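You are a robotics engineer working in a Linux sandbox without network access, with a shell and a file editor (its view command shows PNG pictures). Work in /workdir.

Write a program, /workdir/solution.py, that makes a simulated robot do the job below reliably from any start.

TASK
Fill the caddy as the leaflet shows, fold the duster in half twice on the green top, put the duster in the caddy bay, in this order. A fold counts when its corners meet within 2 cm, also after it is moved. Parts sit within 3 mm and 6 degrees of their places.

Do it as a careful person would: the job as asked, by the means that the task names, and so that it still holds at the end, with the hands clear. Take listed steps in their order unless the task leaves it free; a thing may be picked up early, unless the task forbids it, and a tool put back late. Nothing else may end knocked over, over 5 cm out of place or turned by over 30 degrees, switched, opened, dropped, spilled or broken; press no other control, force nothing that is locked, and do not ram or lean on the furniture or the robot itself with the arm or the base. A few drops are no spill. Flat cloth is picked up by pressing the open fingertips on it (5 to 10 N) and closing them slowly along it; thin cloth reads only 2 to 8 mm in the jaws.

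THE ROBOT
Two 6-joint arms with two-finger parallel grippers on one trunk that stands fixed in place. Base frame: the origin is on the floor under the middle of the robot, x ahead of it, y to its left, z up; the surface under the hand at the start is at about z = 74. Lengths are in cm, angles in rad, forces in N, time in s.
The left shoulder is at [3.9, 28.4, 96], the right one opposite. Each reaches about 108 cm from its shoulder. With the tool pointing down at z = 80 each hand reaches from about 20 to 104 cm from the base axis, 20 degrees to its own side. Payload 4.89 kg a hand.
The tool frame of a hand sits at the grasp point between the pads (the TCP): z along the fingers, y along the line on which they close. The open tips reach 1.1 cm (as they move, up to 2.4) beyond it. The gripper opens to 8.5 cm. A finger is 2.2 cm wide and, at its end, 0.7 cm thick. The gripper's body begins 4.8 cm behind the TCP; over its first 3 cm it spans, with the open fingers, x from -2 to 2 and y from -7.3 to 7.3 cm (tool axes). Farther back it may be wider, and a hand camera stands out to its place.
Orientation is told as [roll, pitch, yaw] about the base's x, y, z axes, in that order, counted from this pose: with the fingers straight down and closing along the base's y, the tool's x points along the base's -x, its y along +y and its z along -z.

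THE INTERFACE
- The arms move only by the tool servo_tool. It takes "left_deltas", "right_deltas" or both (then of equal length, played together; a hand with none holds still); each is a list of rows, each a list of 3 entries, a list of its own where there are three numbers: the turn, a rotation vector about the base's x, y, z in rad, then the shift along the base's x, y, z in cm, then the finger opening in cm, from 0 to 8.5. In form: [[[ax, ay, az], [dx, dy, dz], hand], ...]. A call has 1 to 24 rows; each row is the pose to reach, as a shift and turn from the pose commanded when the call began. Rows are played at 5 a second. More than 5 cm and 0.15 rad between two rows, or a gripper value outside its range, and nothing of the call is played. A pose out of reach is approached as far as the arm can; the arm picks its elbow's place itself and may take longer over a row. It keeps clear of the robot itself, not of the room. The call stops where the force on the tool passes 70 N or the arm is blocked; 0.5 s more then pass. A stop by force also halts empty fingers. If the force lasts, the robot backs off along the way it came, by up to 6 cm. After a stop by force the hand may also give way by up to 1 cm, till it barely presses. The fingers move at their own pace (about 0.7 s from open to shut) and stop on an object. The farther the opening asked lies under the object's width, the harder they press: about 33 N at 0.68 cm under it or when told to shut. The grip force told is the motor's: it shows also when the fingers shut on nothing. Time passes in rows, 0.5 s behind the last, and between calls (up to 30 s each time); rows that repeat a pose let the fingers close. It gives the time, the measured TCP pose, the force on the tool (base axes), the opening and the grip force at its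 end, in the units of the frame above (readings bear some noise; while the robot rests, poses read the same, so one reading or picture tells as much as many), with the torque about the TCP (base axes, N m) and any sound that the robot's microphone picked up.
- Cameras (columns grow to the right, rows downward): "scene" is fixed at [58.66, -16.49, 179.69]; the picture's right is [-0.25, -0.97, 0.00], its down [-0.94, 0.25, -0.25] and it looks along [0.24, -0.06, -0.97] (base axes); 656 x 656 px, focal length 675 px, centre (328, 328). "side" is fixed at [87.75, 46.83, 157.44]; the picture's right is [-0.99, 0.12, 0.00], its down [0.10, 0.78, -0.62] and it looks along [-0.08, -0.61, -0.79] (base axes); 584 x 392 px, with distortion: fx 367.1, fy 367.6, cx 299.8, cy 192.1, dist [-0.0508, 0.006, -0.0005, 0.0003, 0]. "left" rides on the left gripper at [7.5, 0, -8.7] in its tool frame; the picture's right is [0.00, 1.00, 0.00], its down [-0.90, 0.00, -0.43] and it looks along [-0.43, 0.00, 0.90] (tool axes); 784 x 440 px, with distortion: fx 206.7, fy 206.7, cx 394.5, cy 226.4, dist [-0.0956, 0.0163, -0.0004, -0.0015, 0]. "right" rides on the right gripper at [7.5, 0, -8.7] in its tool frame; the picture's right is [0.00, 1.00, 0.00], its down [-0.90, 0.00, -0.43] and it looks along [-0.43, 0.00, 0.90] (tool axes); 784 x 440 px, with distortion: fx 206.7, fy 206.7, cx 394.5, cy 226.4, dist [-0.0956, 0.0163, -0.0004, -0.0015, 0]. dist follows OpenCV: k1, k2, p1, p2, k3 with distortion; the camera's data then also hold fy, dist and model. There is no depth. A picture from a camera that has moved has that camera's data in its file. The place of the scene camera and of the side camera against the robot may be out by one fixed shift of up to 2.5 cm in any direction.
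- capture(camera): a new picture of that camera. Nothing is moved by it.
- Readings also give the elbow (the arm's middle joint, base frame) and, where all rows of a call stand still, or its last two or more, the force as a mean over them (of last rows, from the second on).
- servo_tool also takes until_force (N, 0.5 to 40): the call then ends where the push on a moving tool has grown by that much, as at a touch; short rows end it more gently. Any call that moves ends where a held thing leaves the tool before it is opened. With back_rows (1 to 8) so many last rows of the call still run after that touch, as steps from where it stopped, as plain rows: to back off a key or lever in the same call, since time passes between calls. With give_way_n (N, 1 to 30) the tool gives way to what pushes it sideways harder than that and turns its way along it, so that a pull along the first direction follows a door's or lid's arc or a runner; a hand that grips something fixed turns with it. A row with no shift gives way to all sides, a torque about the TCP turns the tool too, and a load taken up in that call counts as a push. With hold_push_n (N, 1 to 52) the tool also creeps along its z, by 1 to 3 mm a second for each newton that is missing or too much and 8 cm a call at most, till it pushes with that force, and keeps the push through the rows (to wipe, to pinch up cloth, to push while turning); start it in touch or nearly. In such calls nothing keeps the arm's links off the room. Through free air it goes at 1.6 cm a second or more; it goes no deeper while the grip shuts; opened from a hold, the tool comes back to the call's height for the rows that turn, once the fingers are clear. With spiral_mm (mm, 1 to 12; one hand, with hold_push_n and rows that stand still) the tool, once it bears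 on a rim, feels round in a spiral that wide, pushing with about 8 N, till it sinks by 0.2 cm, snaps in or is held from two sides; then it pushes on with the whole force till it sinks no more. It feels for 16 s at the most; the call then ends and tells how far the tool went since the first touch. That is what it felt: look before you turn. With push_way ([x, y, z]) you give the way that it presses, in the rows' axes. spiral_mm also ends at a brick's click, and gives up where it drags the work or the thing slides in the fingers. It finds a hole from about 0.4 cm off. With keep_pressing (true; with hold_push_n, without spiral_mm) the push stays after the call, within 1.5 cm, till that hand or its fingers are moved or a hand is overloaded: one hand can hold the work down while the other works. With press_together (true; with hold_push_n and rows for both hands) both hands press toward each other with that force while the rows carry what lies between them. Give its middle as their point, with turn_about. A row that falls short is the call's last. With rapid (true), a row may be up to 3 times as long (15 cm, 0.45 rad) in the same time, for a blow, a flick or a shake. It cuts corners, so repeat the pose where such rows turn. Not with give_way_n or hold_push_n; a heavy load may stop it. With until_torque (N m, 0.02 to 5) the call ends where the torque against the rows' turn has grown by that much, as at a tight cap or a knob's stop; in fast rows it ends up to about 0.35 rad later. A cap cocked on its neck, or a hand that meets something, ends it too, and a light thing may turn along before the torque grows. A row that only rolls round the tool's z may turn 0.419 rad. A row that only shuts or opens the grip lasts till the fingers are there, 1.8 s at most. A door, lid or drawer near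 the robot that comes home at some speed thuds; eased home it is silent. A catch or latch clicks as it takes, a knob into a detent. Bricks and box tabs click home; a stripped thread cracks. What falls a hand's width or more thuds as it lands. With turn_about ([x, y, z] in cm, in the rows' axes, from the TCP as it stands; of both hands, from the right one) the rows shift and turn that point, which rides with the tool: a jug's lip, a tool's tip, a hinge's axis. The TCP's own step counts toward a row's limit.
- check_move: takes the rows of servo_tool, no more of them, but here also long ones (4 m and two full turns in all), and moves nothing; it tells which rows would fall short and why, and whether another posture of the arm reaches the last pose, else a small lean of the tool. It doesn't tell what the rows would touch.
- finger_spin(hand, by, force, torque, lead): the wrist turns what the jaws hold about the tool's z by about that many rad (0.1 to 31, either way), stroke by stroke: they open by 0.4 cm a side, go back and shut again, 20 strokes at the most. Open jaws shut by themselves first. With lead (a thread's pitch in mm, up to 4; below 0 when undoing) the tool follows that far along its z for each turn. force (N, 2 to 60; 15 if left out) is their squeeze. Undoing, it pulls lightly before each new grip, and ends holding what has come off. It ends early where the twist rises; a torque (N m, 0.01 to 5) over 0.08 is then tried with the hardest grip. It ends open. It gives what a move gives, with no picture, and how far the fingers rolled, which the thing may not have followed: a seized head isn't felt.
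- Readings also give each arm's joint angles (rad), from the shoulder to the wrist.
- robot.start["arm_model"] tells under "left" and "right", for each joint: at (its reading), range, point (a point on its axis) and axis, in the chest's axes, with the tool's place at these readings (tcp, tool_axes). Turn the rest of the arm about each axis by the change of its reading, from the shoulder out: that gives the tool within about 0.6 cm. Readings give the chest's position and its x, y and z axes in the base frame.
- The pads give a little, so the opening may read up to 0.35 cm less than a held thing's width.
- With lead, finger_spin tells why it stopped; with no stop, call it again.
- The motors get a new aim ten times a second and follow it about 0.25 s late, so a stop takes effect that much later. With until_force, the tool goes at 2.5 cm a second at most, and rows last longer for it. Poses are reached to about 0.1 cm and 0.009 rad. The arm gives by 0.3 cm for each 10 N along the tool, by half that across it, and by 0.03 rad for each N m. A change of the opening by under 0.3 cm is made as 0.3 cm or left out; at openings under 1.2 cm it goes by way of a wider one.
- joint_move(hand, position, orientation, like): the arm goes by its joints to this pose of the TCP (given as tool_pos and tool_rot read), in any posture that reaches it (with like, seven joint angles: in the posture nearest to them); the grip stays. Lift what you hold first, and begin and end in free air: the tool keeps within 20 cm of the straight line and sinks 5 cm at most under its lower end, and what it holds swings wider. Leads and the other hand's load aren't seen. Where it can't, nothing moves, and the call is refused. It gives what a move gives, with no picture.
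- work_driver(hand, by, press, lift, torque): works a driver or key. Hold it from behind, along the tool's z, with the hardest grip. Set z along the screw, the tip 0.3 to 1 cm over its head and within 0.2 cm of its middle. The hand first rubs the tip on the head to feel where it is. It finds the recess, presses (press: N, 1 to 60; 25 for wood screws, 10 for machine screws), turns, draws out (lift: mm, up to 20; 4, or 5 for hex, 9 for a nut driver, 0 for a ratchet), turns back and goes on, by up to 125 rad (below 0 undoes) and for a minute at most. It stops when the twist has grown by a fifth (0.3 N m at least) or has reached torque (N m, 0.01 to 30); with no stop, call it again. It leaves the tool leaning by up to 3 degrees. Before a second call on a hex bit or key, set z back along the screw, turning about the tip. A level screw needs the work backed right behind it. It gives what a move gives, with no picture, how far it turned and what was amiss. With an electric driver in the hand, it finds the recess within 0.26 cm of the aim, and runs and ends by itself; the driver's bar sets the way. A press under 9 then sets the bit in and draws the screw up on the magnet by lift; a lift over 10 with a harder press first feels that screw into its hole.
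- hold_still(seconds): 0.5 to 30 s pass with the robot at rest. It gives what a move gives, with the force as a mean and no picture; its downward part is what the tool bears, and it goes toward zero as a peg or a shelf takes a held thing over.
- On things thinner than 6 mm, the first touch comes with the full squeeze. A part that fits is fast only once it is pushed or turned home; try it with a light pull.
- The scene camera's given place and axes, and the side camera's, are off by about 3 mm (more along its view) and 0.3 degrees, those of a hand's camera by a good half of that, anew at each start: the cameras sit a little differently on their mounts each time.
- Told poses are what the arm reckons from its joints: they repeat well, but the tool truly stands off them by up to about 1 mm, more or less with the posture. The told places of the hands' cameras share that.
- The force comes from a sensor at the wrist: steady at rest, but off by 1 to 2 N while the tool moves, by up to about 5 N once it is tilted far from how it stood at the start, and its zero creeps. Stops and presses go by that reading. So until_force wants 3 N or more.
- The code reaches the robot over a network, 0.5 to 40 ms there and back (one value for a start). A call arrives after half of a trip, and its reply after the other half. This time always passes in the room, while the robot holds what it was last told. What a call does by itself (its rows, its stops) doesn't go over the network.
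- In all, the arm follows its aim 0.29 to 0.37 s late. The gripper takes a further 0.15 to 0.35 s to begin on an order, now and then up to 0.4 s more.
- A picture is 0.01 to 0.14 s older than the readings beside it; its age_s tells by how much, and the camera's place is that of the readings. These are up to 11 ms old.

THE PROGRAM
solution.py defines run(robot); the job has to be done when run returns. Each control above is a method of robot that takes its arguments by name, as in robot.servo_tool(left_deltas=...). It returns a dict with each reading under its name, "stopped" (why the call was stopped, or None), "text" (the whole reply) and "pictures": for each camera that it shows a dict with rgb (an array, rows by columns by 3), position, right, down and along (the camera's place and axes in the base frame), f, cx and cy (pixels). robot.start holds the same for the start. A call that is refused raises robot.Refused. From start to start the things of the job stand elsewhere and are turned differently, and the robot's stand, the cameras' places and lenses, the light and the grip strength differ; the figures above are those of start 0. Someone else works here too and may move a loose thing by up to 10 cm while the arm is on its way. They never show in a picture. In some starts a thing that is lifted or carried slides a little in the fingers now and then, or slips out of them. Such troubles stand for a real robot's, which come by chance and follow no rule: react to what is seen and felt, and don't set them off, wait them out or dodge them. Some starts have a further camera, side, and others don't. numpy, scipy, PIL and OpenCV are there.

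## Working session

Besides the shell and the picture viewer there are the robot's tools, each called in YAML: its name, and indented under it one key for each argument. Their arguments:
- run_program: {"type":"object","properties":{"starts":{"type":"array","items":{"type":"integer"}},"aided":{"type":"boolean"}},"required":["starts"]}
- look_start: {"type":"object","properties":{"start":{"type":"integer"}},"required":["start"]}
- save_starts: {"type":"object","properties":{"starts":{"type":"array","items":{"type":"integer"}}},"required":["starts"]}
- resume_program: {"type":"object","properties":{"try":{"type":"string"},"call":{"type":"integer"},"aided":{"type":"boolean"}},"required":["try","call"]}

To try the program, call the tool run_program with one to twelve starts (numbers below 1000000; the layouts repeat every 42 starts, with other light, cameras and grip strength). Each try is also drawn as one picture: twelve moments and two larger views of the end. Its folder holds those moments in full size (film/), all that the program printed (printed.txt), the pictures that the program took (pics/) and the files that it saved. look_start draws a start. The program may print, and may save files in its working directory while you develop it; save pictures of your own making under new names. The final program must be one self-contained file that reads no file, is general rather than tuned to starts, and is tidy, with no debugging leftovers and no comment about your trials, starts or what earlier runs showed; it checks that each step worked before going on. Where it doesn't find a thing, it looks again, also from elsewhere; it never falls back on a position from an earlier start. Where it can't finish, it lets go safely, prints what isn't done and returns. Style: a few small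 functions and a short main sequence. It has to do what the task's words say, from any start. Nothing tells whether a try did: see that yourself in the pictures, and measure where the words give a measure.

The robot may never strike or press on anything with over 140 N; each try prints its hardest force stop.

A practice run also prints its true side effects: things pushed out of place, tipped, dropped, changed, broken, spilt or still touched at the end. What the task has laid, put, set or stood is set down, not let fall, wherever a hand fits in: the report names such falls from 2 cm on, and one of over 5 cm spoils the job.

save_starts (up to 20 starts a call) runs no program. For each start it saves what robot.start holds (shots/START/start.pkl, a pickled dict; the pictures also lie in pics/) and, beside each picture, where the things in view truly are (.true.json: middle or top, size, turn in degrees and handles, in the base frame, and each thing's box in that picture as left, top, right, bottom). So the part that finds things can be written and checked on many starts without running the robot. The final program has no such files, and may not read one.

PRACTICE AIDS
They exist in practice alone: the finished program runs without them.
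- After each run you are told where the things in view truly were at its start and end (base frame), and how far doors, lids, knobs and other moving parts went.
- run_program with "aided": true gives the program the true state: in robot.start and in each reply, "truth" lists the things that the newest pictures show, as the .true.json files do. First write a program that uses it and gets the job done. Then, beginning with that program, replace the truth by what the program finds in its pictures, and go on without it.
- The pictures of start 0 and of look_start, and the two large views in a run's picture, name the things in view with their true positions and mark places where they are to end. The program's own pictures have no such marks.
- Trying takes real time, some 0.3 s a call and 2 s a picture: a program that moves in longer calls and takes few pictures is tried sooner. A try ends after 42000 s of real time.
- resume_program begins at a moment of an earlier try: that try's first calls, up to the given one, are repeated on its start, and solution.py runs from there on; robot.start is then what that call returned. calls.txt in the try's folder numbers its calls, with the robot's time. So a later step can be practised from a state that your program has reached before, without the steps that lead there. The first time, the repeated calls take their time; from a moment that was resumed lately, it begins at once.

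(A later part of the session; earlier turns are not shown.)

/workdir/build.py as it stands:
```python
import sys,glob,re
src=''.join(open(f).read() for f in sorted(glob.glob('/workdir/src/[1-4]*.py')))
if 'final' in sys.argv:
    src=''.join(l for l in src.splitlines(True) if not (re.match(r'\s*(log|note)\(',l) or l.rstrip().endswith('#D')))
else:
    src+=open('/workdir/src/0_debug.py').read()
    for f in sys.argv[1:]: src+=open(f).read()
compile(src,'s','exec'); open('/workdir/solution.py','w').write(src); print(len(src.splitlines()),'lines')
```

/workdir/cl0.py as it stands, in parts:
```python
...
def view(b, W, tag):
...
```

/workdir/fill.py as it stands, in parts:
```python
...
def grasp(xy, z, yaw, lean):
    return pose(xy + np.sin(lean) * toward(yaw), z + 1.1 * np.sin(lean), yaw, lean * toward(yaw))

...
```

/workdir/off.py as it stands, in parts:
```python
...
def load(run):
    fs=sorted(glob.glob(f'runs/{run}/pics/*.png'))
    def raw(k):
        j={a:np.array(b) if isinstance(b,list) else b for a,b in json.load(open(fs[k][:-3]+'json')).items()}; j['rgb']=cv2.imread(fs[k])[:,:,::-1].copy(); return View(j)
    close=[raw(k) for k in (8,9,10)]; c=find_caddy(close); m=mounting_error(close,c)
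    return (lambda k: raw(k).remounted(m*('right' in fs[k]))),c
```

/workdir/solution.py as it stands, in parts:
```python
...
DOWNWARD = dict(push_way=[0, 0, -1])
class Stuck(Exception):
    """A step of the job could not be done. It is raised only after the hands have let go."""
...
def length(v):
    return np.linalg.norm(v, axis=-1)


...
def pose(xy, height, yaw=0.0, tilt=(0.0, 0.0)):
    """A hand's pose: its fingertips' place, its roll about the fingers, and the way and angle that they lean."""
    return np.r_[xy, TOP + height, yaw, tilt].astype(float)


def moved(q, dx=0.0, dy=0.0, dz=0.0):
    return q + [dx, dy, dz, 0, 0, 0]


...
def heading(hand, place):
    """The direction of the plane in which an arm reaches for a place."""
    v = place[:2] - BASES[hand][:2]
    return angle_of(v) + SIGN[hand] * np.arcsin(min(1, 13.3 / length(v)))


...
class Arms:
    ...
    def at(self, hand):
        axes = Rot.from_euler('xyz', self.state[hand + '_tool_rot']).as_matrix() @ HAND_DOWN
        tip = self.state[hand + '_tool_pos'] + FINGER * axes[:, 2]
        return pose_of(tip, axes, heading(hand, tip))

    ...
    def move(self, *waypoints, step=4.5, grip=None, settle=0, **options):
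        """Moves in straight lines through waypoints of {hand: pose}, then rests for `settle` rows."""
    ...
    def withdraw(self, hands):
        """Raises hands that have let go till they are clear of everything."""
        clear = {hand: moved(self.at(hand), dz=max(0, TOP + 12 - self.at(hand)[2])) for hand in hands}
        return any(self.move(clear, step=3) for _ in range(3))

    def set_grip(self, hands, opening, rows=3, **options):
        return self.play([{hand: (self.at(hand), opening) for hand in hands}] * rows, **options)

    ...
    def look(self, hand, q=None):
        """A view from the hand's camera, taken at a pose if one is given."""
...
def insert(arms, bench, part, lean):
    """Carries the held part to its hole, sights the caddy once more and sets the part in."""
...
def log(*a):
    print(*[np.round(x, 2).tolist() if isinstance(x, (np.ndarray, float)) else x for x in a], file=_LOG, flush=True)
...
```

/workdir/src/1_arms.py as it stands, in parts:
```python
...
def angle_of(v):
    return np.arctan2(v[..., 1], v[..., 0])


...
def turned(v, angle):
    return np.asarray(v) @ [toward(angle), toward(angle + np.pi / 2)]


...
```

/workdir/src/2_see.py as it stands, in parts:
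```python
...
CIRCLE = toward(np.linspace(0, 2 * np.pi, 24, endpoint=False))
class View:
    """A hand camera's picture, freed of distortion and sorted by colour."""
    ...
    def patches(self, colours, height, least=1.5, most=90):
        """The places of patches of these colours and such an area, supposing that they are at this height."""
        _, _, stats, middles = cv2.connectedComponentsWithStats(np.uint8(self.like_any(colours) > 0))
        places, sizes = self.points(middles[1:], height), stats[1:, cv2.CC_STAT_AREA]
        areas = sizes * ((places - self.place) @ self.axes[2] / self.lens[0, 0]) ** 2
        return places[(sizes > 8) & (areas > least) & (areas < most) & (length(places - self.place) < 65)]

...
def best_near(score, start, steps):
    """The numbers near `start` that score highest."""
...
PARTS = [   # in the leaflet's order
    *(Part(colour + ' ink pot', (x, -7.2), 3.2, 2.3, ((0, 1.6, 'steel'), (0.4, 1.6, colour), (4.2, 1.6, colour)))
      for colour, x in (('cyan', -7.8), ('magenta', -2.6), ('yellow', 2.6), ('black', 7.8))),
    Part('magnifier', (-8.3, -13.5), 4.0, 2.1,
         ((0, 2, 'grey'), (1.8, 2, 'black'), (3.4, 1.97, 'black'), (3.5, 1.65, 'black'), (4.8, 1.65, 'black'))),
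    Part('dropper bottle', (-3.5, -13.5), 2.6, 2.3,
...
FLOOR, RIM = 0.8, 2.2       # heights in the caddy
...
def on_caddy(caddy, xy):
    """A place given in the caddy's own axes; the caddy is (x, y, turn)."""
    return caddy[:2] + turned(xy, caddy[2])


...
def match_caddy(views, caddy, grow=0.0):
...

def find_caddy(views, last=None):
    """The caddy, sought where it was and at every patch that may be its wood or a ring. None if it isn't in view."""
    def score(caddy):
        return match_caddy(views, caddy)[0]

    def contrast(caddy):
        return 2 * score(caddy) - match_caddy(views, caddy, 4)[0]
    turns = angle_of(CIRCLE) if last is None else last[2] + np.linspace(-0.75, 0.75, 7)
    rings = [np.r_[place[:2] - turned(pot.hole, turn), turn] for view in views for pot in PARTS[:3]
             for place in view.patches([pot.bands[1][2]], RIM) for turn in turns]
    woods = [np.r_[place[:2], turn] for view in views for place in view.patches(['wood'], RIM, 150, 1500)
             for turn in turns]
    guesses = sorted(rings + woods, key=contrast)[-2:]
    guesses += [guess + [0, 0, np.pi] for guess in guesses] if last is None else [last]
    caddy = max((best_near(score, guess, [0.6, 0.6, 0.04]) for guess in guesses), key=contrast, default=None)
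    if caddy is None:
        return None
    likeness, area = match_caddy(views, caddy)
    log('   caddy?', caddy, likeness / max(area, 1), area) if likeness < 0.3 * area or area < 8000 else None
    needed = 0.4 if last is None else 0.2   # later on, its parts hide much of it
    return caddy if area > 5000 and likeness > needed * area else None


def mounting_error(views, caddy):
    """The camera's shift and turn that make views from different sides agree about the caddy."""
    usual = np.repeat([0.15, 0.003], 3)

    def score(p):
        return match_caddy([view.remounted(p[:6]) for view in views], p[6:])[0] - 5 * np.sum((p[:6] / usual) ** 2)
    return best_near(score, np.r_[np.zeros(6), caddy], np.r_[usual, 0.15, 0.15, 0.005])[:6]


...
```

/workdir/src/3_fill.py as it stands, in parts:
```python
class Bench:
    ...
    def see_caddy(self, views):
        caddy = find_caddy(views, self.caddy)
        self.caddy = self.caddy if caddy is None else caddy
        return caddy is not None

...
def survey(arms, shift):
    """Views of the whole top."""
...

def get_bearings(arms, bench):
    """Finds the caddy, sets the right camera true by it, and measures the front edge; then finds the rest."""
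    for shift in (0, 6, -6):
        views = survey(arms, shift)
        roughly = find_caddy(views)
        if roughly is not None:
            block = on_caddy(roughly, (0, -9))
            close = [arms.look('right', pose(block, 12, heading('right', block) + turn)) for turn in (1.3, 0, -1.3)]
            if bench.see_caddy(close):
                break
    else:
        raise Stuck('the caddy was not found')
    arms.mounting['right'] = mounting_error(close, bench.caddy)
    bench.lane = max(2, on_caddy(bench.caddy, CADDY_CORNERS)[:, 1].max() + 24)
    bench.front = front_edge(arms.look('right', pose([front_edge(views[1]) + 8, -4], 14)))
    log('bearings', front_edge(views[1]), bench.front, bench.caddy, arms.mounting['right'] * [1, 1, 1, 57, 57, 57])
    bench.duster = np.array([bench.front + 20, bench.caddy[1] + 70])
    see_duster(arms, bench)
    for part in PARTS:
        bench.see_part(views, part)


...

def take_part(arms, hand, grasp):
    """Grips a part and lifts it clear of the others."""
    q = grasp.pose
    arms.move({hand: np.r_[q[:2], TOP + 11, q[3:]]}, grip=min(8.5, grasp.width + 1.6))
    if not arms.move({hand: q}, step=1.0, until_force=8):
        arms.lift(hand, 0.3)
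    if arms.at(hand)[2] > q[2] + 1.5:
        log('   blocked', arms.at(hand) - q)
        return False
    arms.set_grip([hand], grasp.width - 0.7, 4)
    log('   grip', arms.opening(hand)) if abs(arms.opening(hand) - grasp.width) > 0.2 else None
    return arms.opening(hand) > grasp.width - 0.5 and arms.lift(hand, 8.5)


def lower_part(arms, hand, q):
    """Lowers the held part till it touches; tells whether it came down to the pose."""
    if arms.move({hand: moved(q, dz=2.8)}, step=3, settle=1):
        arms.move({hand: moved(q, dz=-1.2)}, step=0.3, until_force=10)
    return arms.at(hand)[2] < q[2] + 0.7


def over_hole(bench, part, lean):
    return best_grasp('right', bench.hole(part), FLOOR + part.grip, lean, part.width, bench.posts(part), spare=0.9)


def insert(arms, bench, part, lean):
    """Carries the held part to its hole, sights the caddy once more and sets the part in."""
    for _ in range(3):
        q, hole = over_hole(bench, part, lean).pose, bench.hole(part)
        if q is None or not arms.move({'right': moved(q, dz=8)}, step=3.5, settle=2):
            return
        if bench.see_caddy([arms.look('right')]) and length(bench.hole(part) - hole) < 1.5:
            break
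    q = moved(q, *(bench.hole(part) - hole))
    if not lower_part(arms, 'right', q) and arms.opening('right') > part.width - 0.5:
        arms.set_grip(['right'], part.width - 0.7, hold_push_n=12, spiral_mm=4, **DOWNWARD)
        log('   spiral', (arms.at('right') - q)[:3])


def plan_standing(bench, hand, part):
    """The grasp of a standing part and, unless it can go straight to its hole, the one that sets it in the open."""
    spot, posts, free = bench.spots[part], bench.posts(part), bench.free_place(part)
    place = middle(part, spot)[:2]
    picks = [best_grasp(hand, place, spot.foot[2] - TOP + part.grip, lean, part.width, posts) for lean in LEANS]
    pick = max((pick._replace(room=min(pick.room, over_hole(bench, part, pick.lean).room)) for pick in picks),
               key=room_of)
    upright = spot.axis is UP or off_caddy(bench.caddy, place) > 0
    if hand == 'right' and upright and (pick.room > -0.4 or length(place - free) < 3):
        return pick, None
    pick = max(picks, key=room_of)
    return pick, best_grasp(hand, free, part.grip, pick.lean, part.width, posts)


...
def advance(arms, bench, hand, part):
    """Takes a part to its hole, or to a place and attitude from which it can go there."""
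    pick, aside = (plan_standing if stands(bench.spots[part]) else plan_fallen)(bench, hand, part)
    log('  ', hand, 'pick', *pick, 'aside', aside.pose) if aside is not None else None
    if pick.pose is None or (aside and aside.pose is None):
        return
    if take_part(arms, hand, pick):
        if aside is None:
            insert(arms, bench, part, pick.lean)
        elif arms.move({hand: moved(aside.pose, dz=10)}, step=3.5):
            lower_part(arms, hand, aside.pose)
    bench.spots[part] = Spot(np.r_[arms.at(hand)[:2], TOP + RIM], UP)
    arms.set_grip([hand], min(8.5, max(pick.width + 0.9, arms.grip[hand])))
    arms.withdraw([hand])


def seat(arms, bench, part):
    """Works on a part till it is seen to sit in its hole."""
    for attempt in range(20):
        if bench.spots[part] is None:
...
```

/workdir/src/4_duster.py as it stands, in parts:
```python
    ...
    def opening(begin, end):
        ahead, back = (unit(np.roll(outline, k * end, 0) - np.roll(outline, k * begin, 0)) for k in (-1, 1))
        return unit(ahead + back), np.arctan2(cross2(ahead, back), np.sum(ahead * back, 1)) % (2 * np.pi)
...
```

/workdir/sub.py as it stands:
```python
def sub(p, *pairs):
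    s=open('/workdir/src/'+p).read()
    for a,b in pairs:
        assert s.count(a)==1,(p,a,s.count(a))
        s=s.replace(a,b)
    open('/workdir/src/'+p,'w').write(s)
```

```bash
cd /workdir && python - <<'E'
from sub import sub
sub('2_see.py',
('''    needed = 0.4 if last is None else 0.2   # later on, its parts hide much of it
    return caddy if area > 5000 and likeness > needed * area else None
''','''    needed = 0.5 if last is None else 0.2   # later on, its parts hide much of it
    return caddy if area > 5000 and min(likeness, contrast(caddy) / 2) > needed * area else None
'''))
E
python build.py; cat > t35.py <<'E'
import pickle,glob,sys,numpy as np,re,time
sys.path.insert(0,'old')
import solution as S, final_b as O
np.set_printoptions(precision=2,suppress=True)
H=[p.hole for p in S.PARTS]
for run in sys.argv[1:]:
    K=lambda k: pickle.load(open(f'runs/{run}/k{k:03d}.pkl','rb'))
    near=sorted({int(m) for m in re.findall(r'fit!? (\d+) [a-z ]+ near',open(f'runs/{run}/log.txt').read())})
    sets=[(k-1,k) for k in near]+[(k+1,) for k in near if k+3 in near and k+2 not in near]
    n=0; worst=0; T=[0,0]
    for ks in sets:
        ds=[K(k) for k in ks]
        t=[t for t in ds[-1]['truth'] if t['name']=='caddy']
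        if not t: continue
        true=np.r_[t[0]['centre'][:2],np.radians(t[0]['yaw'])]
        if S.length(ds[0]['pic']['position'][:2]-true[:2])>30: continue
        es=[]
        for i,M in enumerate((S,O)):
            t0=time.time(); c=M.find_caddy([M.View(d['pic']) for d in ds],true); T[i]+=time.time()-t0
            es.append(-1 if c is None else S.length(S.on_caddy(c,H)-S.on_caddy(true,H)).max())
        n+=1; worst=max(worst,es[0])
        if abs(es[0]-es[1])>0.1: print(run,ks,np.array(es))
    print(run,n,'worst %.2f'%worst,np.array(T)/n,flush=True)
E
(python t35.py 064_start37 064_start39 062_start44 > a.txt 2>&1 &) ; python t35.py 062_start65 062_start49 062_start1 > b.txt 2>&1; sleep 20; cat a.txt b.txt
```

```text
1214 lines
064_start37 (43, 44) [ 0.34 41.91]
064_start37 43 worst 0.34 [0.55 0.67]
064_start39 (57, 58) [ 0.17 30.02]
064_start39 (60, 61) [52.46  0.15]
064_start39 (99, 100) [51.82  0.12]
064_start39 33 worst 52.46 [0.49 0.67]
062_start44 33 worst 0.44 [0.5  0.68]
062_start65 37 worst 0.80 [0.56 0.75]
062_start49 (66,) [54.57  0.2 ]
062_start49 32 worst 54.57 [0.49 0.62]
062_start1 29 worst 0.53 [0.47 0.63]
```

```bash
cd /workdir && python - <<'E'
import re
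s=open('src/2_see.py').read()
a=s.index('def find_caddy'); b=s.index('def mounting_error')
s=s[:a]+'''def find_caddy(views, last=None):
    """The caddy, within a push of where it was last, if it has been seen before. None if it isn't in view."""
    def score(caddy):
        return match_caddy(views, caddy)[0]

    def contrast(caddy):
        return 2 * score(caddy) - match_caddy(views, caddy, 4)[0]

    def possible(caddy):
        return last is None or (length(caddy[:2] - last[:2]) < 14 and abs(caddy[2] - last[2]) < 0.9)
    turns = angle_of(CIRCLE) + (0 if last is None else last[2])
    rings = [np.r_[place[:2] - turned(pot.hole, turn), turn] for view in views for pot in PARTS[:3]
             for place in view.patches([pot.bands[1][2]], RIM) for turn in turns]
    woods = [np.r_[place[:2], turn] for view in views for place in view.patches(['wood'], RIM, 150, 1500)
             for turn in turns]
    guesses = sorted(filter(possible, rings + woods), key=contrast)[-2:]
    guesses += [guess + [0, 0, np.pi] for guess in guesses] if last is None else [last]
    fits = [best_near(score, guess, [0.6, 0.6, 0.04]) for guess in guesses]
    caddy = max(filter(possible, fits), key=contrast, default=None)
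    if caddy is None:
        return None
    likeness, area = match_caddy(views, caddy)
    log('   caddy?', caddy, likeness / max(area, 1), area) if likeness < 0.3 * area or area < 8000 else None
    needed = 0.5 if last is None else 0.2   # later on, its parts hide much of it
    return caddy if area > 5000 and min(likeness, contrast(caddy) / 2) > needed * area else None


'''+s[b:]
open('src/2_see.py','w').write(s)
E
python build.py
(python t35.py 064_start37 064_start39 062_start44 062_start45 062_start47 062_start52 > a.txt 2>&1 &) ; python t35.py 062_start65 062_start49 062_start1 062_start53 062_start55 062_start60 064_start32 > b.txt 2>&1; sleep 5; cat a.txt b.txt
```

```text
1218 lines
064_start37 (43, 44) [ 0.34 41.91]
064_start37 43 worst 0.34 [0.51 0.63]
064_start39 (57, 58) [ 0.17 30.02]
064_start39 33 worst 0.24 [0.47 0.67]
062_start44 33 worst 0.44 [0.49 0.69]
062_start45 32 worst 0.51 [0.55 0.8 ]
062_start47 32 worst 0.64 [0.48 0.72]
062_start52 (24, 25) [ 0.12 27.87]
062_start52 32 worst 0.20 [0.52 0.74]
062_start65 (29, 30) [0.57 0.39]
062_start65 37 worst 0.79 [0.51 0.71]
062_start49 32 worst 0.27 [0.47 0.61]
062_start1 29 worst 0.53 [0.45 0.63]
062_start53 34 worst 0.37 [0.48 0.69]
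062_start55 (10, 11) [0.29 0.17]
062_start55 (25, 26) [ 0.35 41.67]
062_start55 32 worst 0.43 [0.51 0.73]
062_start60 35 worst 0.31 [0.51 0.74]
064_start32 30 worst 0.57 [0.57 0.85]
```

```bash
cd /workdir && grep -h "left the tool" runs/06[234]_*/calls.txt | cut -c1-330 | head -4; grep -c "left the tool" runs/06[234]_*/calls.txt | grep -v ":0"; grep -h "caddy?" runs/05*/log.txt runs/06[12]*/log.txt | wc -l;  grep "caddy?" runs/05*/log.txt runs/06[12]*/log.txt | head
```

```text
17
runs/054_start23/log.txt:   caddy? [83.1, -63.49, -1.3] 0.53 7001.0
runs/054_start23/log.txt:   caddy? [83.41, -63.24, -1.28] 0.28 26244.0
runs/061_start16/log.txt:   caddy? [73.22, 51.4, -0.38] 0.0 0.0
runs/061_start16/log.txt:   caddy? [72.19, -33.48, -1.73] 0.28 47827.0
runs/061_start16/log.txt:   caddy? [72.23, -33.6, -1.73] 0.29 58004.0
runs/061_start16/log.txt:   caddy? [72.26, -33.57, -1.74] 0.3 49296.0
runs/061_start16/log.txt:   caddy? [72.17, -33.49, -1.74] 0.28 47985.0
runs/061_start23/log.txt:   caddy? [83.38, -63.21, -1.3] 0.52 6858.0
runs/061_start23/log.txt:   caddy? [83.48, -63.11, -1.3] 0.3 27309.0
runs/062_start1/log.txt:   caddy? [128.08, -79.21, 0.7] 0.37 7868.0
```

```bash
cd /workdir && grep -n -A1 "caddy?" runs/061_start16/log.txt | cut -c1-150 | tail -9; grep "caddy?" runs/062*/log.txt | cut -c1-100; grep -h -i "left the" runs/06[234]_*/*.txt | cut -c1-200 | head -3; sed -n 100,101p runs/064_start37/calls.txt | cut -c1-250
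```

```text
35-  fit 64 stamp near 1.03 [57.5, -39.58, 74.8] True err [-0.1, 0.02, 0.0] 0
--
80:   caddy? [72.23, -33.6, -1.73] 0.29 58004.0
81-  fit 90 magnifier near 0.68 [60.22, -23.26, 74.8] True err [-0.08, -0.16, 0.0] 0
82:   caddy? [72.26, -33.57, -1.74] 0.3 49296.0
83-  fit 92 dropper bottle near 1.03 [59.52, -27.9, 74.8] True err [0.02, -0.2, 0.0] 0
--
86:   caddy? [72.17, -33.49, -1.74] 0.28 47985.0
87-  fit 98 stamp near 1.03 [57.48, -39.56, 74.8] True err [-0.12, 0.04, 0.0] 0
runs/062_start1/log.txt:   caddy? [128.08, -79.21, 0.7] 0.37 7868.0
runs/062_start1/log.txt:   caddy? [77.78, -58.88, -1.82] 0.28 43315.0
runs/062_start1/log.txt:   caddy? [77.78, -58.79, -1.82] 0.3 43047.0
runs/062_start1/log.txt:   caddy? [77.75, -58.77, -1.82] 0.3 45949.0
runs/062_start45/log.txt:   caddy? [127.03, -61.32, 1.33] -0.01 31980.0
runs/062_start49/log.txt:   caddy? [128.69, -49.95, 1.49] -0.11 40224.0
runs/062_start55/log.txt:   caddy? [75.46, -51.76, -1.25] 0.55 7286.0
runs/062_start65/log.txt:   caddy? [83.13, -64.05, -1.3] 0.34 7764.0
   stopped in row 2 (left hand): the held thing left the tool; the comman
   stopped in row 3 (left hand): the held thing left the tool; the comman
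   stopped in row 4 (left hand): the held thing left the tool; the comman
100 182.9 s servo_tool
101 184.6 s servo_tool
```

```bash
cd /workdir && python - <<'E'
from sub import sub
sub('2_see.py',("needed = 0.5 if last is None else 0.2   #","needed = 0.45 if last is None else 0.2  #"))
s=open('src/3_fill.py').read()
a=s.index('def get_bearings'); b=s.index("    arms.mounting['right'] =")
s=s[:a]+'''def locate_caddy(arms, bench):
    """Finds the caddy in a survey and sights it from three sides; gives the far and the close views."""
    for shift in (0, 6, -6):
        views = survey(arms, shift)
        bench.caddy = find_caddy(views)
        if bench.caddy is not None:
            block = on_caddy(bench.caddy, (0, -9))
            close = [arms.look('right', pose(block, 12, heading('right', block) + turn)) for turn in (1.3, 0, -1.3)]
            bench.caddy = find_caddy(close)
            if bench.caddy is not None:
                return views, close
    raise Stuck('the caddy was not found')


def get_bearings(arms, bench):
    """Finds the caddy, sets the right camera true by it, and measures the front edge; then finds the rest."""
    views, close = locate_caddy(arms, bench)
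'''+s[b:]
a=s.index('def insert'); b=s.index('def plan_standing')
s=s[:a]+'''def insert(arms, bench, part, lean):
    """Carries the held part to its hole, sights the caddy once more and sets the part in; tells whether it did."""
    for _ in range(3):
        q, hole = over_hole(bench, part, lean).pose, bench.hole(part)
        if q is None or not arms.move({'right': moved(q, dz=8)}, step=3.5, settle=2):
            break
        if bench.see_caddy([arms.look('right')]) and length(bench.hole(part) - hole) < 1.5:
            q = moved(q, *(bench.hole(part) - hole))
            if not lower_part(arms, 'right', q) and holds(arms, 'right', part.width):
                arms.set_grip(['right'], part.width - 0.7, hold_push_n=12, spiral_mm=4, **DOWNWARD)
                log('   spiral', (arms.at('right') - q)[:3])
            return True
    return False


'''+s[b:]
open('src/3_fill.py','w').write(s)
sub('3_fill.py',
('''def take_part(arms''','''def holds(arms, hand, width):
    return arms.opening(hand) > width - 0.5


def take_part(arms'''),
("return arms.opening(hand) > grasp.width - 0.5 and arms.lift","return holds(arms, hand, grasp.width) and arms.lift"),
('''    if take_part(arms, hand, pick):
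        if aside is None:
            insert(arms, bench, part, pick.lean)
        elif arms.move({hand: moved(aside.pose, dz=10)}, step=3.5):
            lower_part(arms, hand, aside.pose)
''','''    if take_part(arms, hand, pick):
        if aside is None and not insert(arms, bench, part, pick.lean) and holds(arms, hand, pick.width):
            aside = pick    # the caddy is out of sight, so the part goes back
            log('   BACK')
        if aside and arms.move({hand: moved(aside.pose, dz=10)}, step=3.5):
            lower_part(arms, hand, aside.pose)
'''),
('''    arms.withdraw([hand])


def seat''','''    arms.withdraw([hand])
    if aside is pick:
        locate_caddy(arms, bench)


def seat'''))
E
grep -n "holds\b" src/4_duster.py | head; python build.py; python -m pyflakes solution.py | head; (python t34.py runs/063_* > a.txt 2>&1 &) ; python t34.py runs/062_* > b.txt 2>&1; sleep 15; cat a.txt b.txt | grep -c -E "BAD|NONE|Error"; cat a.txt b.txt | tr ';' '\n' | wc -l
```

```text
207:    """A hand that holds the cloth's near edge by its faces, with its camera outward."""
298:        """Lets go with one hand while the other holds or pins the cloth, so that the pads drag no layer along."""
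1231 lines
0
22
python3.13: No module named pyflakes
```

```bash
cd /workdir && python build.py final && cp solution.py old/final_c.py && python -c "import solution" && grep -n -E "log\(|#D|keep|note\(|pickle|open\(" solution.py | head; awk 'length>120' solution.py | wc -l
```

```text
1185 lines
206:        light = np.log(cv2.GaussianBlur(rgb.astype(np.float32), (0, 0), 0.7) + 12)
778:    """The lead of a duster with so many neat folds, or None. The greater the loyalty, the closer it keeps to `way`."""
872:    arms.move(*points, step=1.2, hold_push_n=6, keep_pressing=True, **DOWNWARD)
1027:        arms.set_grip(['left'], 0, hold_push_n=5, keep_pressing=True, **DOWNWARD)
0
```

run_program:
  starts: [123,121,116,107,118,127,106,126,128,132,134,145]

```text
start 123: the program ran to its end; ended at 469 s after 261 calls; force stops 0; side effects: none; picture: runs/065_start123/film.png
truly, at the start (base frame, cm): caddy middle [77.0, -27.8, 75.1], turned -106.0 degrees; cyan ink pot middle [58.6, 8.4, 76.1], turned 0.0 degrees; magenta ink pot middle [64.8, 7.6, 76.1], turned 127.0 degrees; yellow ink pot middle [67.4, -2.1, 76.1], turned 128.0 degrees; black ink pot middle [89.6, 4.8, 76.1], turned 84.0 degrees; stand magnifier middle [77.0, 24.1, 76.4], turned -19.0 degrees; dropper bottle middle [80.4, -4.0, 77.5], turned -175.0 degrees; small dabber middle [77.5, 5.1, 76.6], turned 41.0 degrees; round proof stamp middle [83.3, 3.7, 76.5], turned -33.0 degrees; marking crayon middle [86.5, 13.3, 76.3], turned -77.0 degrees; duster middle [77.8, 41.0, 75.9], its own corners [[82.4, 38.0, 74.1], [84.1, 34.1, 75.9], [71.2, 47.5, 74.1], [81.8, 50.4, 74.1]], 25% lying open; green top top [87.0, 10.0, 74.0], turned -90.0 degrees; caddy bay top [82.9, -29.5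, 74.8], turned -106.0 degrees
truly, at the end (base frame, cm): caddy middle [77.0, -27.8, 75.1], turned -106.0 degrees; cyan ink pot middle [72.3, -18.4, 76.9], turned -10.0 degrees; magenta ink pot middle [70.9, -23.4, 76.9], turned 132.0 degrees; yellow ink pot middle [67.4, -2.1, 76.1], turned 128.0 degrees; black ink pot middle [89.6, 4.8, 76.1], turned 84.0 degrees; stand magnifier middle [77.0, 24.1, 76.4], turned -19.0 degrees; dropper bottle middle [80.4, -4.0, 77.5], turned -175.0 degrees; small dabber middle [77.5, 5.1, 76.6], turned 41.0 degrees; round proof stamp middle [83.3, 3.7, 76.5], turned -33.0 degrees; marking crayon middle [86.5, 13.3, 76.3], turned -77.0 degrees; duster middle [77.8, 41.0, 75.9], its own corners [[82.4, 38.0, 74.1], [84.1, 34.1, 75.9], [71.2, 47.5, 74.1], [81.8, 50.4, 74.1]], 25% lying open; green top top [87.0, 10.0, 74.0], turned -90.0 degrees; caddy bay top [82.9, -29.5, 74.8], turned -106.0 degrees
Stopped: the yellow ink pot is not in its hole. Not done: fill the caddy; fold the duster twice and put it in the bay; check that the parts still sit in their holes

start 121: the program ran to its end; ended at 727 s after 401 calls; force stops 0; side effects: proof loupe on the floor; picture: runs/065_start121/film.png
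truly, at the start (base frame, cm): caddy middle [72.7, -56.6, 75.1], turned -87.0 degrees; cyan ink pot middle [56.1, -24.4, 76.1], turned 140.0 degrees; magenta ink pot middle [80.7, -22.2, 76.1], turned 134.0 degrees; yellow ink pot middle [76.4, -34.0, 76.1], turned 46.0 degrees; black ink pot middle [68.5, -17.5, 76.1], turned 50.0 degrees; stand magnifier middle [68.5, -28.7, 76.4], turned -177.0 degrees; dropper bottle middle [91.4, -32.9, 77.5], turned -84.0 degrees; small dabber middle [82.5, -33.4, 76.6], turned -75.0 degrees; round proof stamp middle [92.7, -24.6, 76.5], turned 166.0 degrees; marking crayon middle [79.1, -27.3, 76.3], turned 157.0 degrees; duster middle [78.0, 6.8, 76.2], its own corners [[80.4, 7.5, 74.1], [86.6, 4.2, 75.7], [69.5, 7.2, 74.5], [75.7, 17.9, 74.1]], 22% lying open; green top top [87.0, -20.0, 74.0], turned -90.0 degrees; caddy bay top [78.8, -56.4, 74.8], turned -87.0 degrees
truly, at the end (base frame, cm): caddy middle [72.7, -56.6, 75.1], turned -87.0 degrees; cyan ink pot middle [65.1, -49.2, 76.9], turned 175.0 degrees; magenta ink pot middle [65.4, -54.3, 76.9], turned 81.0 degrees; yellow ink pot middle [65.7, -59.5, 76.9], turned 2.0 degrees; black ink pot middle [65.9, -64.8, 76.9], turned -146.0 degrees; stand magnifier middle [44.1, -88.0, 2.0], turned -60.0 degrees; dropper bottle middle [91.4, -32.9, 77.5], turned -84.0 degrees; small dabber middle [82.5, -33.4, 76.6], turned -75.0 degrees; round proof stamp middle [92.7, -24.6, 76.5], turned 166.0 degrees; marking crayon middle [79.1, -27.3, 76.3], turned 157.0 degrees; duster middle [78.0, 6.8, 76.2], its own corners [[80.4, 7.5, 74.1], [86.6, 4.2, 75.7], [69.5, 7.2, 74.5], [75.7, 17.9, 74.1]], 22% lying open; green top top [87.0, -20.0, 74.0], turned -90.0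 degrees; caddy bay top [78.8, -56.4, 74.8], turned -87.0 degrees
Stopped: the magnifier is not in its hole. Not done: fill the caddy; fold the duster twice and put it in the bay; check that the parts still sit in their holes

start 116: the program ran to its end; ended at 973 s after 490 calls; force stops 0; side effects: none; picture: runs/065_start116/film.png
truly, at the start (base frame, cm): caddy middle [66.0, -52.6, 75.1], turned -8.0 degrees; cyan ink pot middle [86.5, -27.9, 76.1], turned -136.0 degrees; magenta ink pot middle [80.3, -8.5, 76.1], turned 17.0 degrees; yellow ink pot middle [78.2, -28.7, 76.1], turned 129.0 degrees; black ink pot middle [89.3, -14.9, 76.1], turned -95.0 degrees; stand magnifier middle [71.8, -3.4, 76.4], turned 83.0 degrees; dropper bottle middle [65.4, -12.7, 77.5], turned -49.0 degrees; small dabber middle [82.4, -14.7, 76.6], turned -23.0 degrees; round proof stamp middle [70.2, -26.2, 76.5], turned -107.0 degrees; marking crayon middle [90.8, -5.3, 76.3], turned 148.0 degrees; duster middle [66.2, 17.7, 76.0], its own corners [[69.3, 18.6, 74.1], [75.3, 16.8, 74.2], [57.3, 19.4, 74.1], [60.6, 26.1, 74.1]], 24% lying open; green top top [87.0, -15.0, 74.0], turned -90.0 degrees; caddy bay top [66.9, -46.5, 74.8], turned -8.0 degrees
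truly, at the end (base frame, cm): caddy middle [66.2, -52.6, 75.1], turned -8.0 degrees; cyan ink pot middle [57.5, -58.7, 76.9], turned -169.0 degrees; magenta ink pot middle [62.6, -59.4, 76.9], turned 33.0 degrees; yellow ink pot middle [67.7, -60.2, 76.9], turned 161.0 degrees; black ink pot middle [72.9, -60.8, 76.9], turned -72.0 degrees; stand magnifier middle [56.2, -64.8, 77.2], turned 25.0 degrees; dropper bottle middle [60.8, -65.4, 78.3], turned -88.0 degrees; small dabber middle [64.6, -65.9, 77.4], turned -56.0 degrees; round proof stamp middle [72.6, -67.1, 77.3], turned -140.0 degrees; marking crayon middle [68.2, -66.5, 77.1], turned 120.0 degrees; duster middle [66.4, -45.2, 75.2], its own corners [[60.3, -37.6, 75.1], [60.8, -37.5, 75.2], [61.1, -37.5, 75.4], [60.2, -37.5, 74.9]], 27% lying open; green top top [87.0, -15.0, 74.0], turned -90.0 degrees; caddy bay top [67.0, -46.6, 74.8], turned -8.0 degrees

start 107: the program ran to its end; ended at 785 s after 407 calls; force stops 0; side effects: none; picture: runs/065_start107/film.png
truly, at the start (base frame, cm): caddy middle [82.9, -63.6, 75.1], turned -74.0 degrees; cyan ink pot middle [97.7, -6.3, 76.1], turned 170.0 degrees; magenta ink pot middle [95.2, -37.7, 76.1], turned -138.0 degrees; yellow ink pot middle [87.0, -30.1, 76.1], turned -88.0 degrees; black ink pot middle [93.6, -31.5, 76.1], turned -120.0 degrees; stand magnifier middle [85.9, -5.7, 76.4], turned 4.0 degrees; dropper bottle middle [78.7, -28.9, 77.5], turned -78.0 degrees; small dabber middle [88.4, -44.7, 76.6], turned -38.0 degrees; round proof stamp middle [76.8, -14.7, 76.5], turned 30.0 degrees; marking crayon middle [83.1, -24.6, 76.3], turned -57.0 degrees; duster middle [80.5, 10.4, 76.3], its own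 corners [[83.7, 12.3, 74.1], [85.7, 2.7, 76.7], [81.3, 15.6, 77.2], [83.3, 21.9, 74.2]], 21% lying open; green top top [97.0, -20.0, 74.0], turned -90.0 degrees; caddy bay top [88.8, -61.9, 74.8], turned -74.0 degrees
truly, at the end (base frame, cm): caddy middle [82.9, -63.6, 75.1], turned -74.0 degrees; cyan ink pot middle [74.0, -58.1, 76.9], turned 112.0 degrees; magenta ink pot middle [75.3, -63.0, 76.9], turned -166.0 degrees; yellow ink pot middle [76.7, -68.0, 76.9], turned -122.0 degrees; black ink pot middle [78.0, -73.0, 76.9], turned -151.0 degrees; stand magnifier middle [67.8, -59.3, 77.2], turned -39.0 degrees; dropper bottle middle [69.0, -63.8, 78.3], turned -167.0 degrees; small dabber middle [70.0, -67.6, 77.4], turned -90.0 degrees; round proof stamp middle [72.2, -75.2, 77.3], turned -17.0 degrees; marking crayon middle [71.1, -71.0, 77.1], turned -140.0 degrees; duster middle [87.9, -61.3, 75.3], its own corners [[79.2, -56.6, 74.9], [79.5, -56.8, 75.4], [79.5, -57.0, 75.2], [79.1, -57.2, 75.0]], 27% lying open; green top top [97.0, -20.0, 74.0], turned -90.0 degrees; caddy bay top [88.8, -62.0, 74.8], turned -74.0 degrees

start 118: the program ran to its end; ended at 749 s after 404 calls; force stops 0; side effects: none; picture: runs/065_start118/film.png
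truly, at the start (base frame, cm): caddy middle [68.1, -48.1, 75.1], turned -175.0 degrees; cyan ink pot middle [75.6, -15.0, 76.1], turned -179.0 degrees; magenta ink pot middle [91.7, -23.0, 76.1], turned 169.0 degrees; yellow ink pot middle [62.2, -14.1, 76.1], turned 49.0 degrees; black ink pot middle [76.4, -21.9, 76.1], turned -148.0 degrees; stand magnifier middle [89.0, -39.1, 76.4], turned 176.0 degrees; dropper bottle middle [82.9, -23.7, 77.5], turned 108.0 degrees; small dabber middle [89.4, -28.8, 76.6], turned -144.0 degrees; round proof stamp middle [86.2, -14.6, 76.5], turned 57.0 degrees; marking crayon middle [94.0, -13.7, 76.3], turned 45.0 degrees; duster middle [73.4, 16.2, 75.9], its own corners [[76.9, 15.1, 74.1], [81.2, 8.9, 75.6], [71.4, 22.9, 74.1], [75.2, 27.4, 74.1]], 25% lying open; green top top [87.0, -15.0, 74.0], turned -90.0 degrees; caddy bay top [68.6, -54.2, 74.8], turned -175.0 degrees
truly, at the end (base frame, cm): caddy middle [68.0, -48.0, 75.1], turned -176.0 degrees; cyan ink pot middle [75.4, -40.3, 76.9], turned 136.0 degrees; magenta ink pot middle [70.2, -40.6, 76.9], turned 130.0 degrees; yellow ink pot middle [65.0, -41.1, 76.9], turned -1.0 degrees; black ink pot middle [59.8, -41.3, 76.9], turned 178.0 degrees; stand magnifier middle [75.4, -34.0, 77.2], turned -136.0 degrees; dropper bottle middle [70.5, -34.3, 78.3], turned 129.0 degrees; small dabber middle [66.8, -34.6, 77.4], turned -150.0 degrees; round proof stamp middle [58.8, -35.1, 77.3], turned 40.0 degrees; marking crayon middle [63.3, -34.8, 77.1], turned 50.0 degrees; duster middle [67.6, -53.1, 75.1], its own corners [[60.5, -47.0, 75.4], [60.2, -47.0, 75.2], [59.9, -47.0, 75.0], [60.1, -46.8, 74.9]], 27% lying open; green top top [87.0, -15.0, 74.0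], turned -90.0 degrees; caddy bay top [68.4, -54.1, 74.8], turned -176.0 degrees

start 127: the program ran to its end; ended at 414 s after 239 calls; force stops 0; side effects: none; picture: runs/065_start127/film.png
truly, at the start (base frame, cm): caddy middle [77.3, -58.5, 75.1], turned -105.0 degrees; cyan ink pot middle [76.0, -20.4, 76.1], turned 5.0 degrees; magenta ink pot middle [91.1, -30.9, 76.1], turned 132.0 degrees; yellow ink pot middle [65.0, -35.5, 76.1], turned -85.0 degrees; black ink pot middle [88.5, -8.8, 76.1], turned -84.0 degrees; stand magnifier middle [92.8, -3.0, 76.4], turned 179.0 degrees; dropper bottle middle [70.5, -23.2, 77.5], turned -55.0 degrees; small dabber middle [91.1, 4.1, 76.6], turned 126.0 degrees; round proof stamp middle [78.1, -4.5, 76.5], turned -13.0 degrees; marking crayon middle [88.6, -14.1, 76.3], turned -115.0 degrees; duster middle [79.6, 20.6, 76.2], its own corners [[83.0, 21.3, 74.1], [88.9, 18.4, 76.4], [72.6, 24.9, 78.8], [77.0, 28.1, 74.1]], 20% lying open; green top top [92.0, -15.0, 74.0], turned -90.0 degrees; caddy bay top [83.2, -60.0, 74.8], turned -105.0 degrees
truly, at the end (base frame, cm): caddy middle [77.3, -58.4, 75.1], turned -105.0 degrees; cyan ink pot middle [72.3, -49.1, 76.9], turned 26.0 degrees; magenta ink pot middle [71.0, -54.0, 76.9], turned 66.0 degrees; yellow ink pot middle [69.7, -59.0, 76.9], turned -145.0 degrees; black ink pot middle [68.4, -64.1, 76.9], turned 167.0 degrees; stand magnifier middle [95.5, 1.4, 76.4], turned -172.0 degrees; dropper bottle middle [70.5, -23.2, 77.5], turned -55.0 degrees; small dabber middle [91.1, 4.1, 76.6], turned 126.0 degrees; round proof stamp middle [78.1, -4.5, 76.5], turned -13.0 degrees; marking crayon middle [88.6, -14.1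, 76.3], turned -115.0 degrees; duster middle [79.6, 20.6, 76.2], its own corners [[83.0, 21.3, 74.1], [88.9, 18.4, 76.4], [72.6, 24.9, 78.8], [77.0, 28.1, 74.1]], 20% lying open; green top top [92.0, -15.0, 74.0], turned -90.0 degrees; caddy bay top [83.2, -60.0, 74.8], turned -105.0 degrees
Stopped: the magnifier is not in its hole. Not done: fill the caddy; fold the duster twice and put it in the bay; check that the parts still sit in their holes

start 106: the program ran to its end; ended at 1305 s after 650 calls; force stops 0; side effects: none; picture: runs/065_start106/film.png
truly, at the start (base frame, cm): caddy middle [81.7, -41.0, 75.1], turned -171.0 degrees; cyan ink pot middle [76.4, -12.3, 76.1], turned 160.0 degrees; magenta ink pot middle [69.6, -10.9, 76.1], turned -107.0 degrees; yellow ink pot middle [59.3, -13.3, 76.1], turned 28.0 degrees; black ink pot middle [82.6, 5.7, 76.1], turned 52.0 degrees; stand magnifier middle [80.0, -4.6, 76.4], turned 121.0 degrees; dropper bottle middle [61.8, -34.5, 77.5], turned -95.0 degrees; small dabber middle [62.0, -24.6, 76.6], turned -37.0 degrees; round proof stamp middle [90.5, 15.4, 76.5], turned -19.0 degrees; marking crayon middle [93.3, 4.1, 76.3], turned 51.0 degrees; duster middle [70.2, 23.2, 76.6], its own corners [[73.0, 25.9, 74.3], [78.9, 20.1, 76.4], [61.9, 21.2, 74.1], [64.2, 31.4, 74.1]], 20% lying open; green top top [87.0, -10.0, 74.0], turned -90.0 degrees; caddy bay top [82.7, -47.1, 74.8], turned -171.0 degrees
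truly, at the end (base frame, cm): caddy middle [81.7, -41.0, 75.1], turned -170.0 degrees; cyan ink pot middle [88.2, -32.6, 76.9], turned 119.0 degrees; magenta ink pot middle [83.1, -33.5, 76.9], turned -150.0 degrees; yellow ink pot middle [78.0, -34.3, 76.9], turned -16.0 degrees; black ink pot middle [72.9, -35.1, 76.9], turned 7.0 degrees; stand magnifier middle [87.6, -26.4, 77.2], turned 150.0 degrees; dropper bottle middle [82.9, -27.1, 78.3], turned -58.0 degrees; small dabber middle [79.2, -27.8, 77.4], turned -41.0 degrees; round proof stamp middle [71.2, -29.2, 77.3], turned -65.0 degrees; marking crayon middle [75.7, -28.4, 77.1], turned 32.0 degrees; duster middle [82.3, -46.1, 75.2], its own corners [[74.3, -40.9, 75.2], [74.7, -40.9, 75.4], [74.0, -40.6, 74.9], [74.0, -40.7, 75.1]], 27% lying open; green top top [87.0, -10.0, 74.0], turned -90.0 degrees; caddy bay top [82.7, -47.1, 74.8], turned -170.0 degrees

start 126: the program ran to its end; ended at 812 s after 410 calls; force stops 0; side effects: none; picture: runs/065_start126/film.png
truly, at the start (base frame, cm): caddy middle [77.9, -45.5, 75.1], turned -86.0 degrees; cyan ink pot middle [97.7, -29.6, 76.1], turned 54.0 degrees; magenta ink pot middle [85.0, -1.3, 76.1], turned 132.0 degrees; yellow ink pot middle [60.7, -23.7, 76.1], turned 58.0 degrees; black ink pot middle [81.3, -26.5, 76.1], turned -58.0 degrees; stand magnifier middle [88.0, -23.8, 76.4], turned -112.0 degrees; dropper bottle middle [80.1, -12.9, 77.5], turned 50.0 degrees; small dabber middle [74.4, -28.0, 76.6], turned 177.0 degrees; round proof stamp middle [95.8, -13.8, 76.5], turned 153.0 degrees; marking crayon middle [66.9, -20.8, 76.3], turned -87.0 degrees; duster middle [71.7, 15.1, 76.1], its own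 corners [[75.6, 16.7, 74.1], [82.2, 12.2, 75.6], [64.4, 18.3, 74.1], [70.7, 24.5, 74.1]], 24% lying open; green top top [92.0, -15.0, 74.0], turned -90.0 degrees; caddy bay top [84.0, -45.1, 74.8], turned -86.0 degrees
truly, at the end (base frame, cm): caddy middle [78.2, -45.7, 75.1], turned -87.0 degrees; cyan ink pot middle [70.6, -38.4, 76.9], turned 95.0 degrees; magenta ink pot middle [70.9, -43.4, 76.9], turned 64.0 degrees; yellow ink pot middle [71.2, -48.7, 76.9], turned 5.0 degrees; black ink pot middle [71.5, -53.9, 76.9], turned -107.0 degrees; stand magnifier middle [64.3, -38.2, 77.2], turned -125.0 degrees; dropper bottle middle [64.6, -43.0, 78.3], turned -62.0 degrees; small dabber middle [64.7, -46.8, 77.4], turned 103.0 degrees; round proof stamp middle [65.2, -54.7, 77.3], turned 99.0 degrees; marking crayon middle [65.0, -50.4, 77.1], turned 174.0 degrees; duster middle [83.5, -44.5, 75.2], its own corners [[76.5, -38.0, 75.1], [76.4, -37.7, 74.9], [76.5, -37.9, 75.4], [76.1, -38.0, 75.2]], 27% lying open; green top top [92.0, -15.0, 74.0], turned -90.0 degrees; caddy bay top [84.3, -45.3, 74.8], turned -87.0 degrees

start 128: the program ran to its end; ended at 1149 s after 600 calls; force stops 0; side effects: none; picture: runs/065_start128/film.png
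truly, at the start (base frame, cm): caddy middle [83.9, -47.5, 75.1], turned -86.0 degrees; cyan ink pot middle [71.0, -30.3, 76.1], turned 61.0 degrees; magenta ink pot middle [72.6, -16.4, 76.1], turned 177.0 degrees; yellow ink pot middle [97.0, -22.8, 76.1], turned -171.0 degrees; black ink pot middle [90.3, -16.6, 76.1], turned -110.0 degrees; stand magnifier middle [77.5, -9.1, 76.4], turned 23.0 degrees; dropper bottle middle [93.6, -3.6, 77.5], turned -48.0 degrees; small dabber middle [93.8, -28.1, 76.6], turned -13.0 degrees; round proof stamp middle [81.9, -25.4, 76.5], turned 23.0 degrees; marking crayon middle [90.2, -8.5, 76.3], turned -142.0 degrees; duster middle [71.6, 15.8, 76.3], its own corners [[74.1, 14.4, 74.1], [78.5, 9.4, 74.1], [66.1, 16.9, 74.1], [67.4, 25.1, 74.1]], 19% lying open; green top top [92.0, -10.0, 74.0], turned -90.0 degrees; caddy bay top [90.0, -47.1, 74.8], turned -86.0 degrees
truly, at the end (base frame, cm): caddy middle [83.9, -47.4, 75.1], turned -86.0 degrees; cyan ink pot middle [76.2, -40.1, 76.9], turned 103.0 degrees; magenta ink pot middle [76.5, -45.2, 76.9], turned 120.0 degrees; yellow ink pot middle [76.9, -50.5, 76.9], turned 139.0 degrees; black ink pot middle [77.2, -55.6, 76.9], turned -163.0 degrees; stand magnifier middle [70.0, -39.9, 77.2], turned -2.0 degrees; dropper bottle middle [70.3, -44.7, 78.3], turned -158.0 degrees; small dabber middle [70.5, -48.6, 77.4], turned -85.0 degrees; round proof stamp middle [71.0, -56.6, 77.3], turned -8.0 degrees; marking crayon middle [70.6, -52.2, 77.1], turned 114.0 degrees; duster middle [89.3, -45.9, 75.2], its own corners [[81.5, -40.0, 75.0], [81.8, -39.7, 74.9], [82.1, -39.9, 75.3], [82.0, -39.8, 75.1]], 27% lying open; green top top [92.0, -10.0, 74.0],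 turned -90.0 degrees; caddy bay top [90.0, -47.0, 74.8], turned -86.0 degrees

start 132: the program ran to its end; ended at 888 s after 460 calls; force stops 0; side effects: none; picture: runs/065_start132/film.png
truly, at the start (base frame, cm): caddy middle [72.4, -32.6, 75.1], turned 178.0 degrees; cyan ink pot middle [84.9, 3.5, 76.1], turned -32.0 degrees; magenta ink pot middle [75.4, -8.6, 76.1], turned 79.0 degrees; yellow ink pot middle [61.7, 8.7, 76.1], turned -135.0 degrees; black ink pot middle [57.2, -2.5, 76.1], turned 173.0 degrees; stand magnifier middle [70.8, 2.4, 76.4], turned -96.0 degrees; dropper bottle middle [92.8, -16.3, 77.5], turned -34.0 degrees; small dabber middle [69.3, 13.7, 76.6], turned -75.0 degrees; round proof stamp middle [84.5, 11.2, 76.5], turned -95.0 degrees; marking crayon middle [88.4, -3.8, 76.3], turned -116.0 degrees; duster middle [69.0, 43.5, 75.9], its own corners [[72.8, 42.4, 74.1], [76.6, 39.2, 76.4], [66.3, 50.0, 74.1], [68.5, 53.0, 74.1]], 23% lying open; green top top [87.0, 10.0, 74.0], turned -90.0 degrees; caddy bay top [72.1, -38.7, 74.8], turned 178.0 degrees
truly, at the end (base frame, cm): caddy middle [72.4, -32.7, 75.1], turned 178.0 degrees; cyan ink pot middle [80.6, -25.8, 76.9], turned -96.0 degrees; magenta ink pot middle [75.3, -25.6, 76.9], turned 21.0 degrees; yellow ink pot middle [70.2, -25.4, 76.9], turned 151.0 degrees; black ink pot middle [65.0, -25.2, 76.9], turned 116.0 degrees; stand magnifier middle [81.2, -19.5, 77.2], turned -89.0 degrees; dropper bottle middle [76.5, -19.3, 78.3], turned -24.0 degrees; small dabber middle [72.7, -19.1, 77.4], turned -94.0 degrees; round proof stamp middle [64.5, -18.9, 77.3], turned -110.0 degrees; marking crayon middle [69.0, -19.1, 77.1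], turned -124.0 degrees; duster middle [71.8, -37.6, 75.2], its own corners [[65.5, -30.6, 75.1], [65.2, -30.4, 74.9], [65.0, -30.7, 75.4], [64.7, -30.6, 75.2]], 27% lying open; green top top [87.0, 10.0, 74.0], turned -90.0 degrees; caddy bay top [72.2, -38.7, 74.8], turned 178.0 degrees

start 134: the program ran to its end; ended at 873 s after 463 calls; force stops 0; side effects: none; picture: runs/065_start134/film.png
truly, at the start (base frame, cm): caddy middle [82.3, -54.7, 75.1], turned -85.0 degrees; cyan ink pot middle [90.3, -34.5, 76.1], turned -45.0 degrees; magenta ink pot middle [91.6, 5.3, 76.1], turned 38.0 degrees; yellow ink pot middle [68.9, -26.9, 76.1], turned 134.0 degrees; black ink pot middle [83.8, -19.8, 76.1], turned -70.0 degrees; stand magnifier middle [67.8, -15.6, 76.4], turned 70.0 degrees; dropper bottle middle [81.9, -6.5, 77.5], turned 37.0 degrees; small dabber middle [87.4, -11.4, 76.6], turned 85.0 degrees; round proof stamp middle [90.6, -6.2, 76.5], turned 80.0 degrees; marking crayon middle [74.6, -8.9, 76.3], turned 17.0 degrees; duster middle [79.0, 24.2, 76.2], its own corners [[81.0, 23.0, 74.1], [83.8, 19.6, 75.8], [69.5, 27.7, 74.1], [80.0, 35.3, 74.1]], 22% lying open; green top top [92.0, -10.0, 74.0], turned -90.0 degrees; caddy bay top [88.4, -54.2, 74.8], turned -85.0 degrees
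truly, at the end (base frame, cm): caddy middle [82.4, -54.7, 75.1], turned -85.0 degrees; cyan ink pot middle [74.5, -47.5, 76.9], turned 3.0 degrees; magenta ink pot middle [75.0, -52.6, 76.9], turned -32.0 degrees; yellow ink pot middle [75.4, -57.8, 76.9], turned 89.0 degrees; black ink pot middle [75.8, -62.9, 76.9], turned -125.0 degrees; stand magnifier middle [68.3, -47.5, 77.2], turned 33.0 degrees; dropper bottle middle [68.7, -52.2, 78.3], turned -79.0 degrees; small dabber middle [69.0, -56.0, 77.4], turned 5.0 degrees; round proof stamp middle [69.7, -64.1, 77.3], turned 29.0 degrees; marking crayon middle [69.3, -59.5, 77.1], turned -91.0 degrees; duster middle [87.3, -53.4, 75.2], its own corners [[80.0, -46.8, 74.9], [80.4, -46.8, 75.6], [79.9, -47.1, 75.4], [79.8, -47.3, 75.1]], 26% lying open; green top top [92.0, -10.0, 74.0], turned -90.0 degrees; caddy bay top [88.5, -54.2, 74.8], turned -85.0 degrees

start 145: the program ran to its end; ended at 1830 s after 882 calls; force stops 0; side effects: none; picture: runs/065_start145/film.png
truly, at the start (base frame, cm): caddy middle [73.8, -51.4, 75.1], turned -93.0 degrees; cyan ink pot middle [90.4, -3.1, 76.1], turned -29.0 degrees; magenta ink pot middle [77.0, -14.7, 76.1], turned -28.0 degrees; yellow ink pot middle [61.1, -30.0, 76.1], turned 154.0 degrees; black ink pot middle [86.1, -30.2, 76.1], turned 171.0 degrees; stand magnifier middle [74.1, -27.1, 76.4], turned -29.0 degrees; dropper bottle middle [68.9, -19.1, 77.5], turned -2.0 degrees; small dabber middle [91.1, -23.9, 76.6], turned -99.0 degrees; round proof stamp middle [85.2, -14.1, 76.5], turned -36.0 degrees; marking crayon middle [67.7, -29.3, 76.3], turned 149.0 degrees; duster middle [74.4, 12.6, 76.3], its own corners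 [[76.2, 11.8, 74.1], [82.0, 8.0, 74.1], [65.2, 14.1, 74.1], [74.7, 22.7, 74.1]], 24% lying open; green top top [87.0, -20.0, 74.0], turned -90.0 degrees; caddy bay top [79.8, -51.8, 74.8], turned -93.0 degrees
truly, at the end (base frame, cm): caddy middle [73.8, -51.8, 75.1], turned -93.0 degrees; cyan ink pot middle [67.1, -43.5, 76.9], turned -10.0 degrees; magenta ink pot middle [66.8, -48.7, 76.9], turned -94.0 degrees; yellow ink pot middle [66.5, -53.9, 76.9], turned 101.0 degrees; black ink pot middle [66.3, -59.1, 76.9], turned 118.0 degrees; stand magnifier middle [60.8, -42.6, 77.2], turned -52.0 degrees; dropper bottle middle [60.6, -47.5, 78.3], turned -120.0 degrees; small dabber middle [60.4, -51.2, 77.4], turned 180.0 degrees; round proof stamp middle [59.9, -59.4, 77.3], turned -83.0 degrees; marking crayon middle [60.2, -54.9, 77.1], turned 56.0 degrees; duster middle [79.5, -50.8, 75.2], its own corners [[72.6, -44.1, 75.1], [72.6, -44.0, 74.9], [73.5, -43.8, 75.4], [73.0, -43.5, 75.1]], 27% lying open; green top top [87.0, -20.0, 74.0], turned -90.0 degrees; caddy bay top [79.9, -52.1, 74.8], turned -93.0 degrees
```

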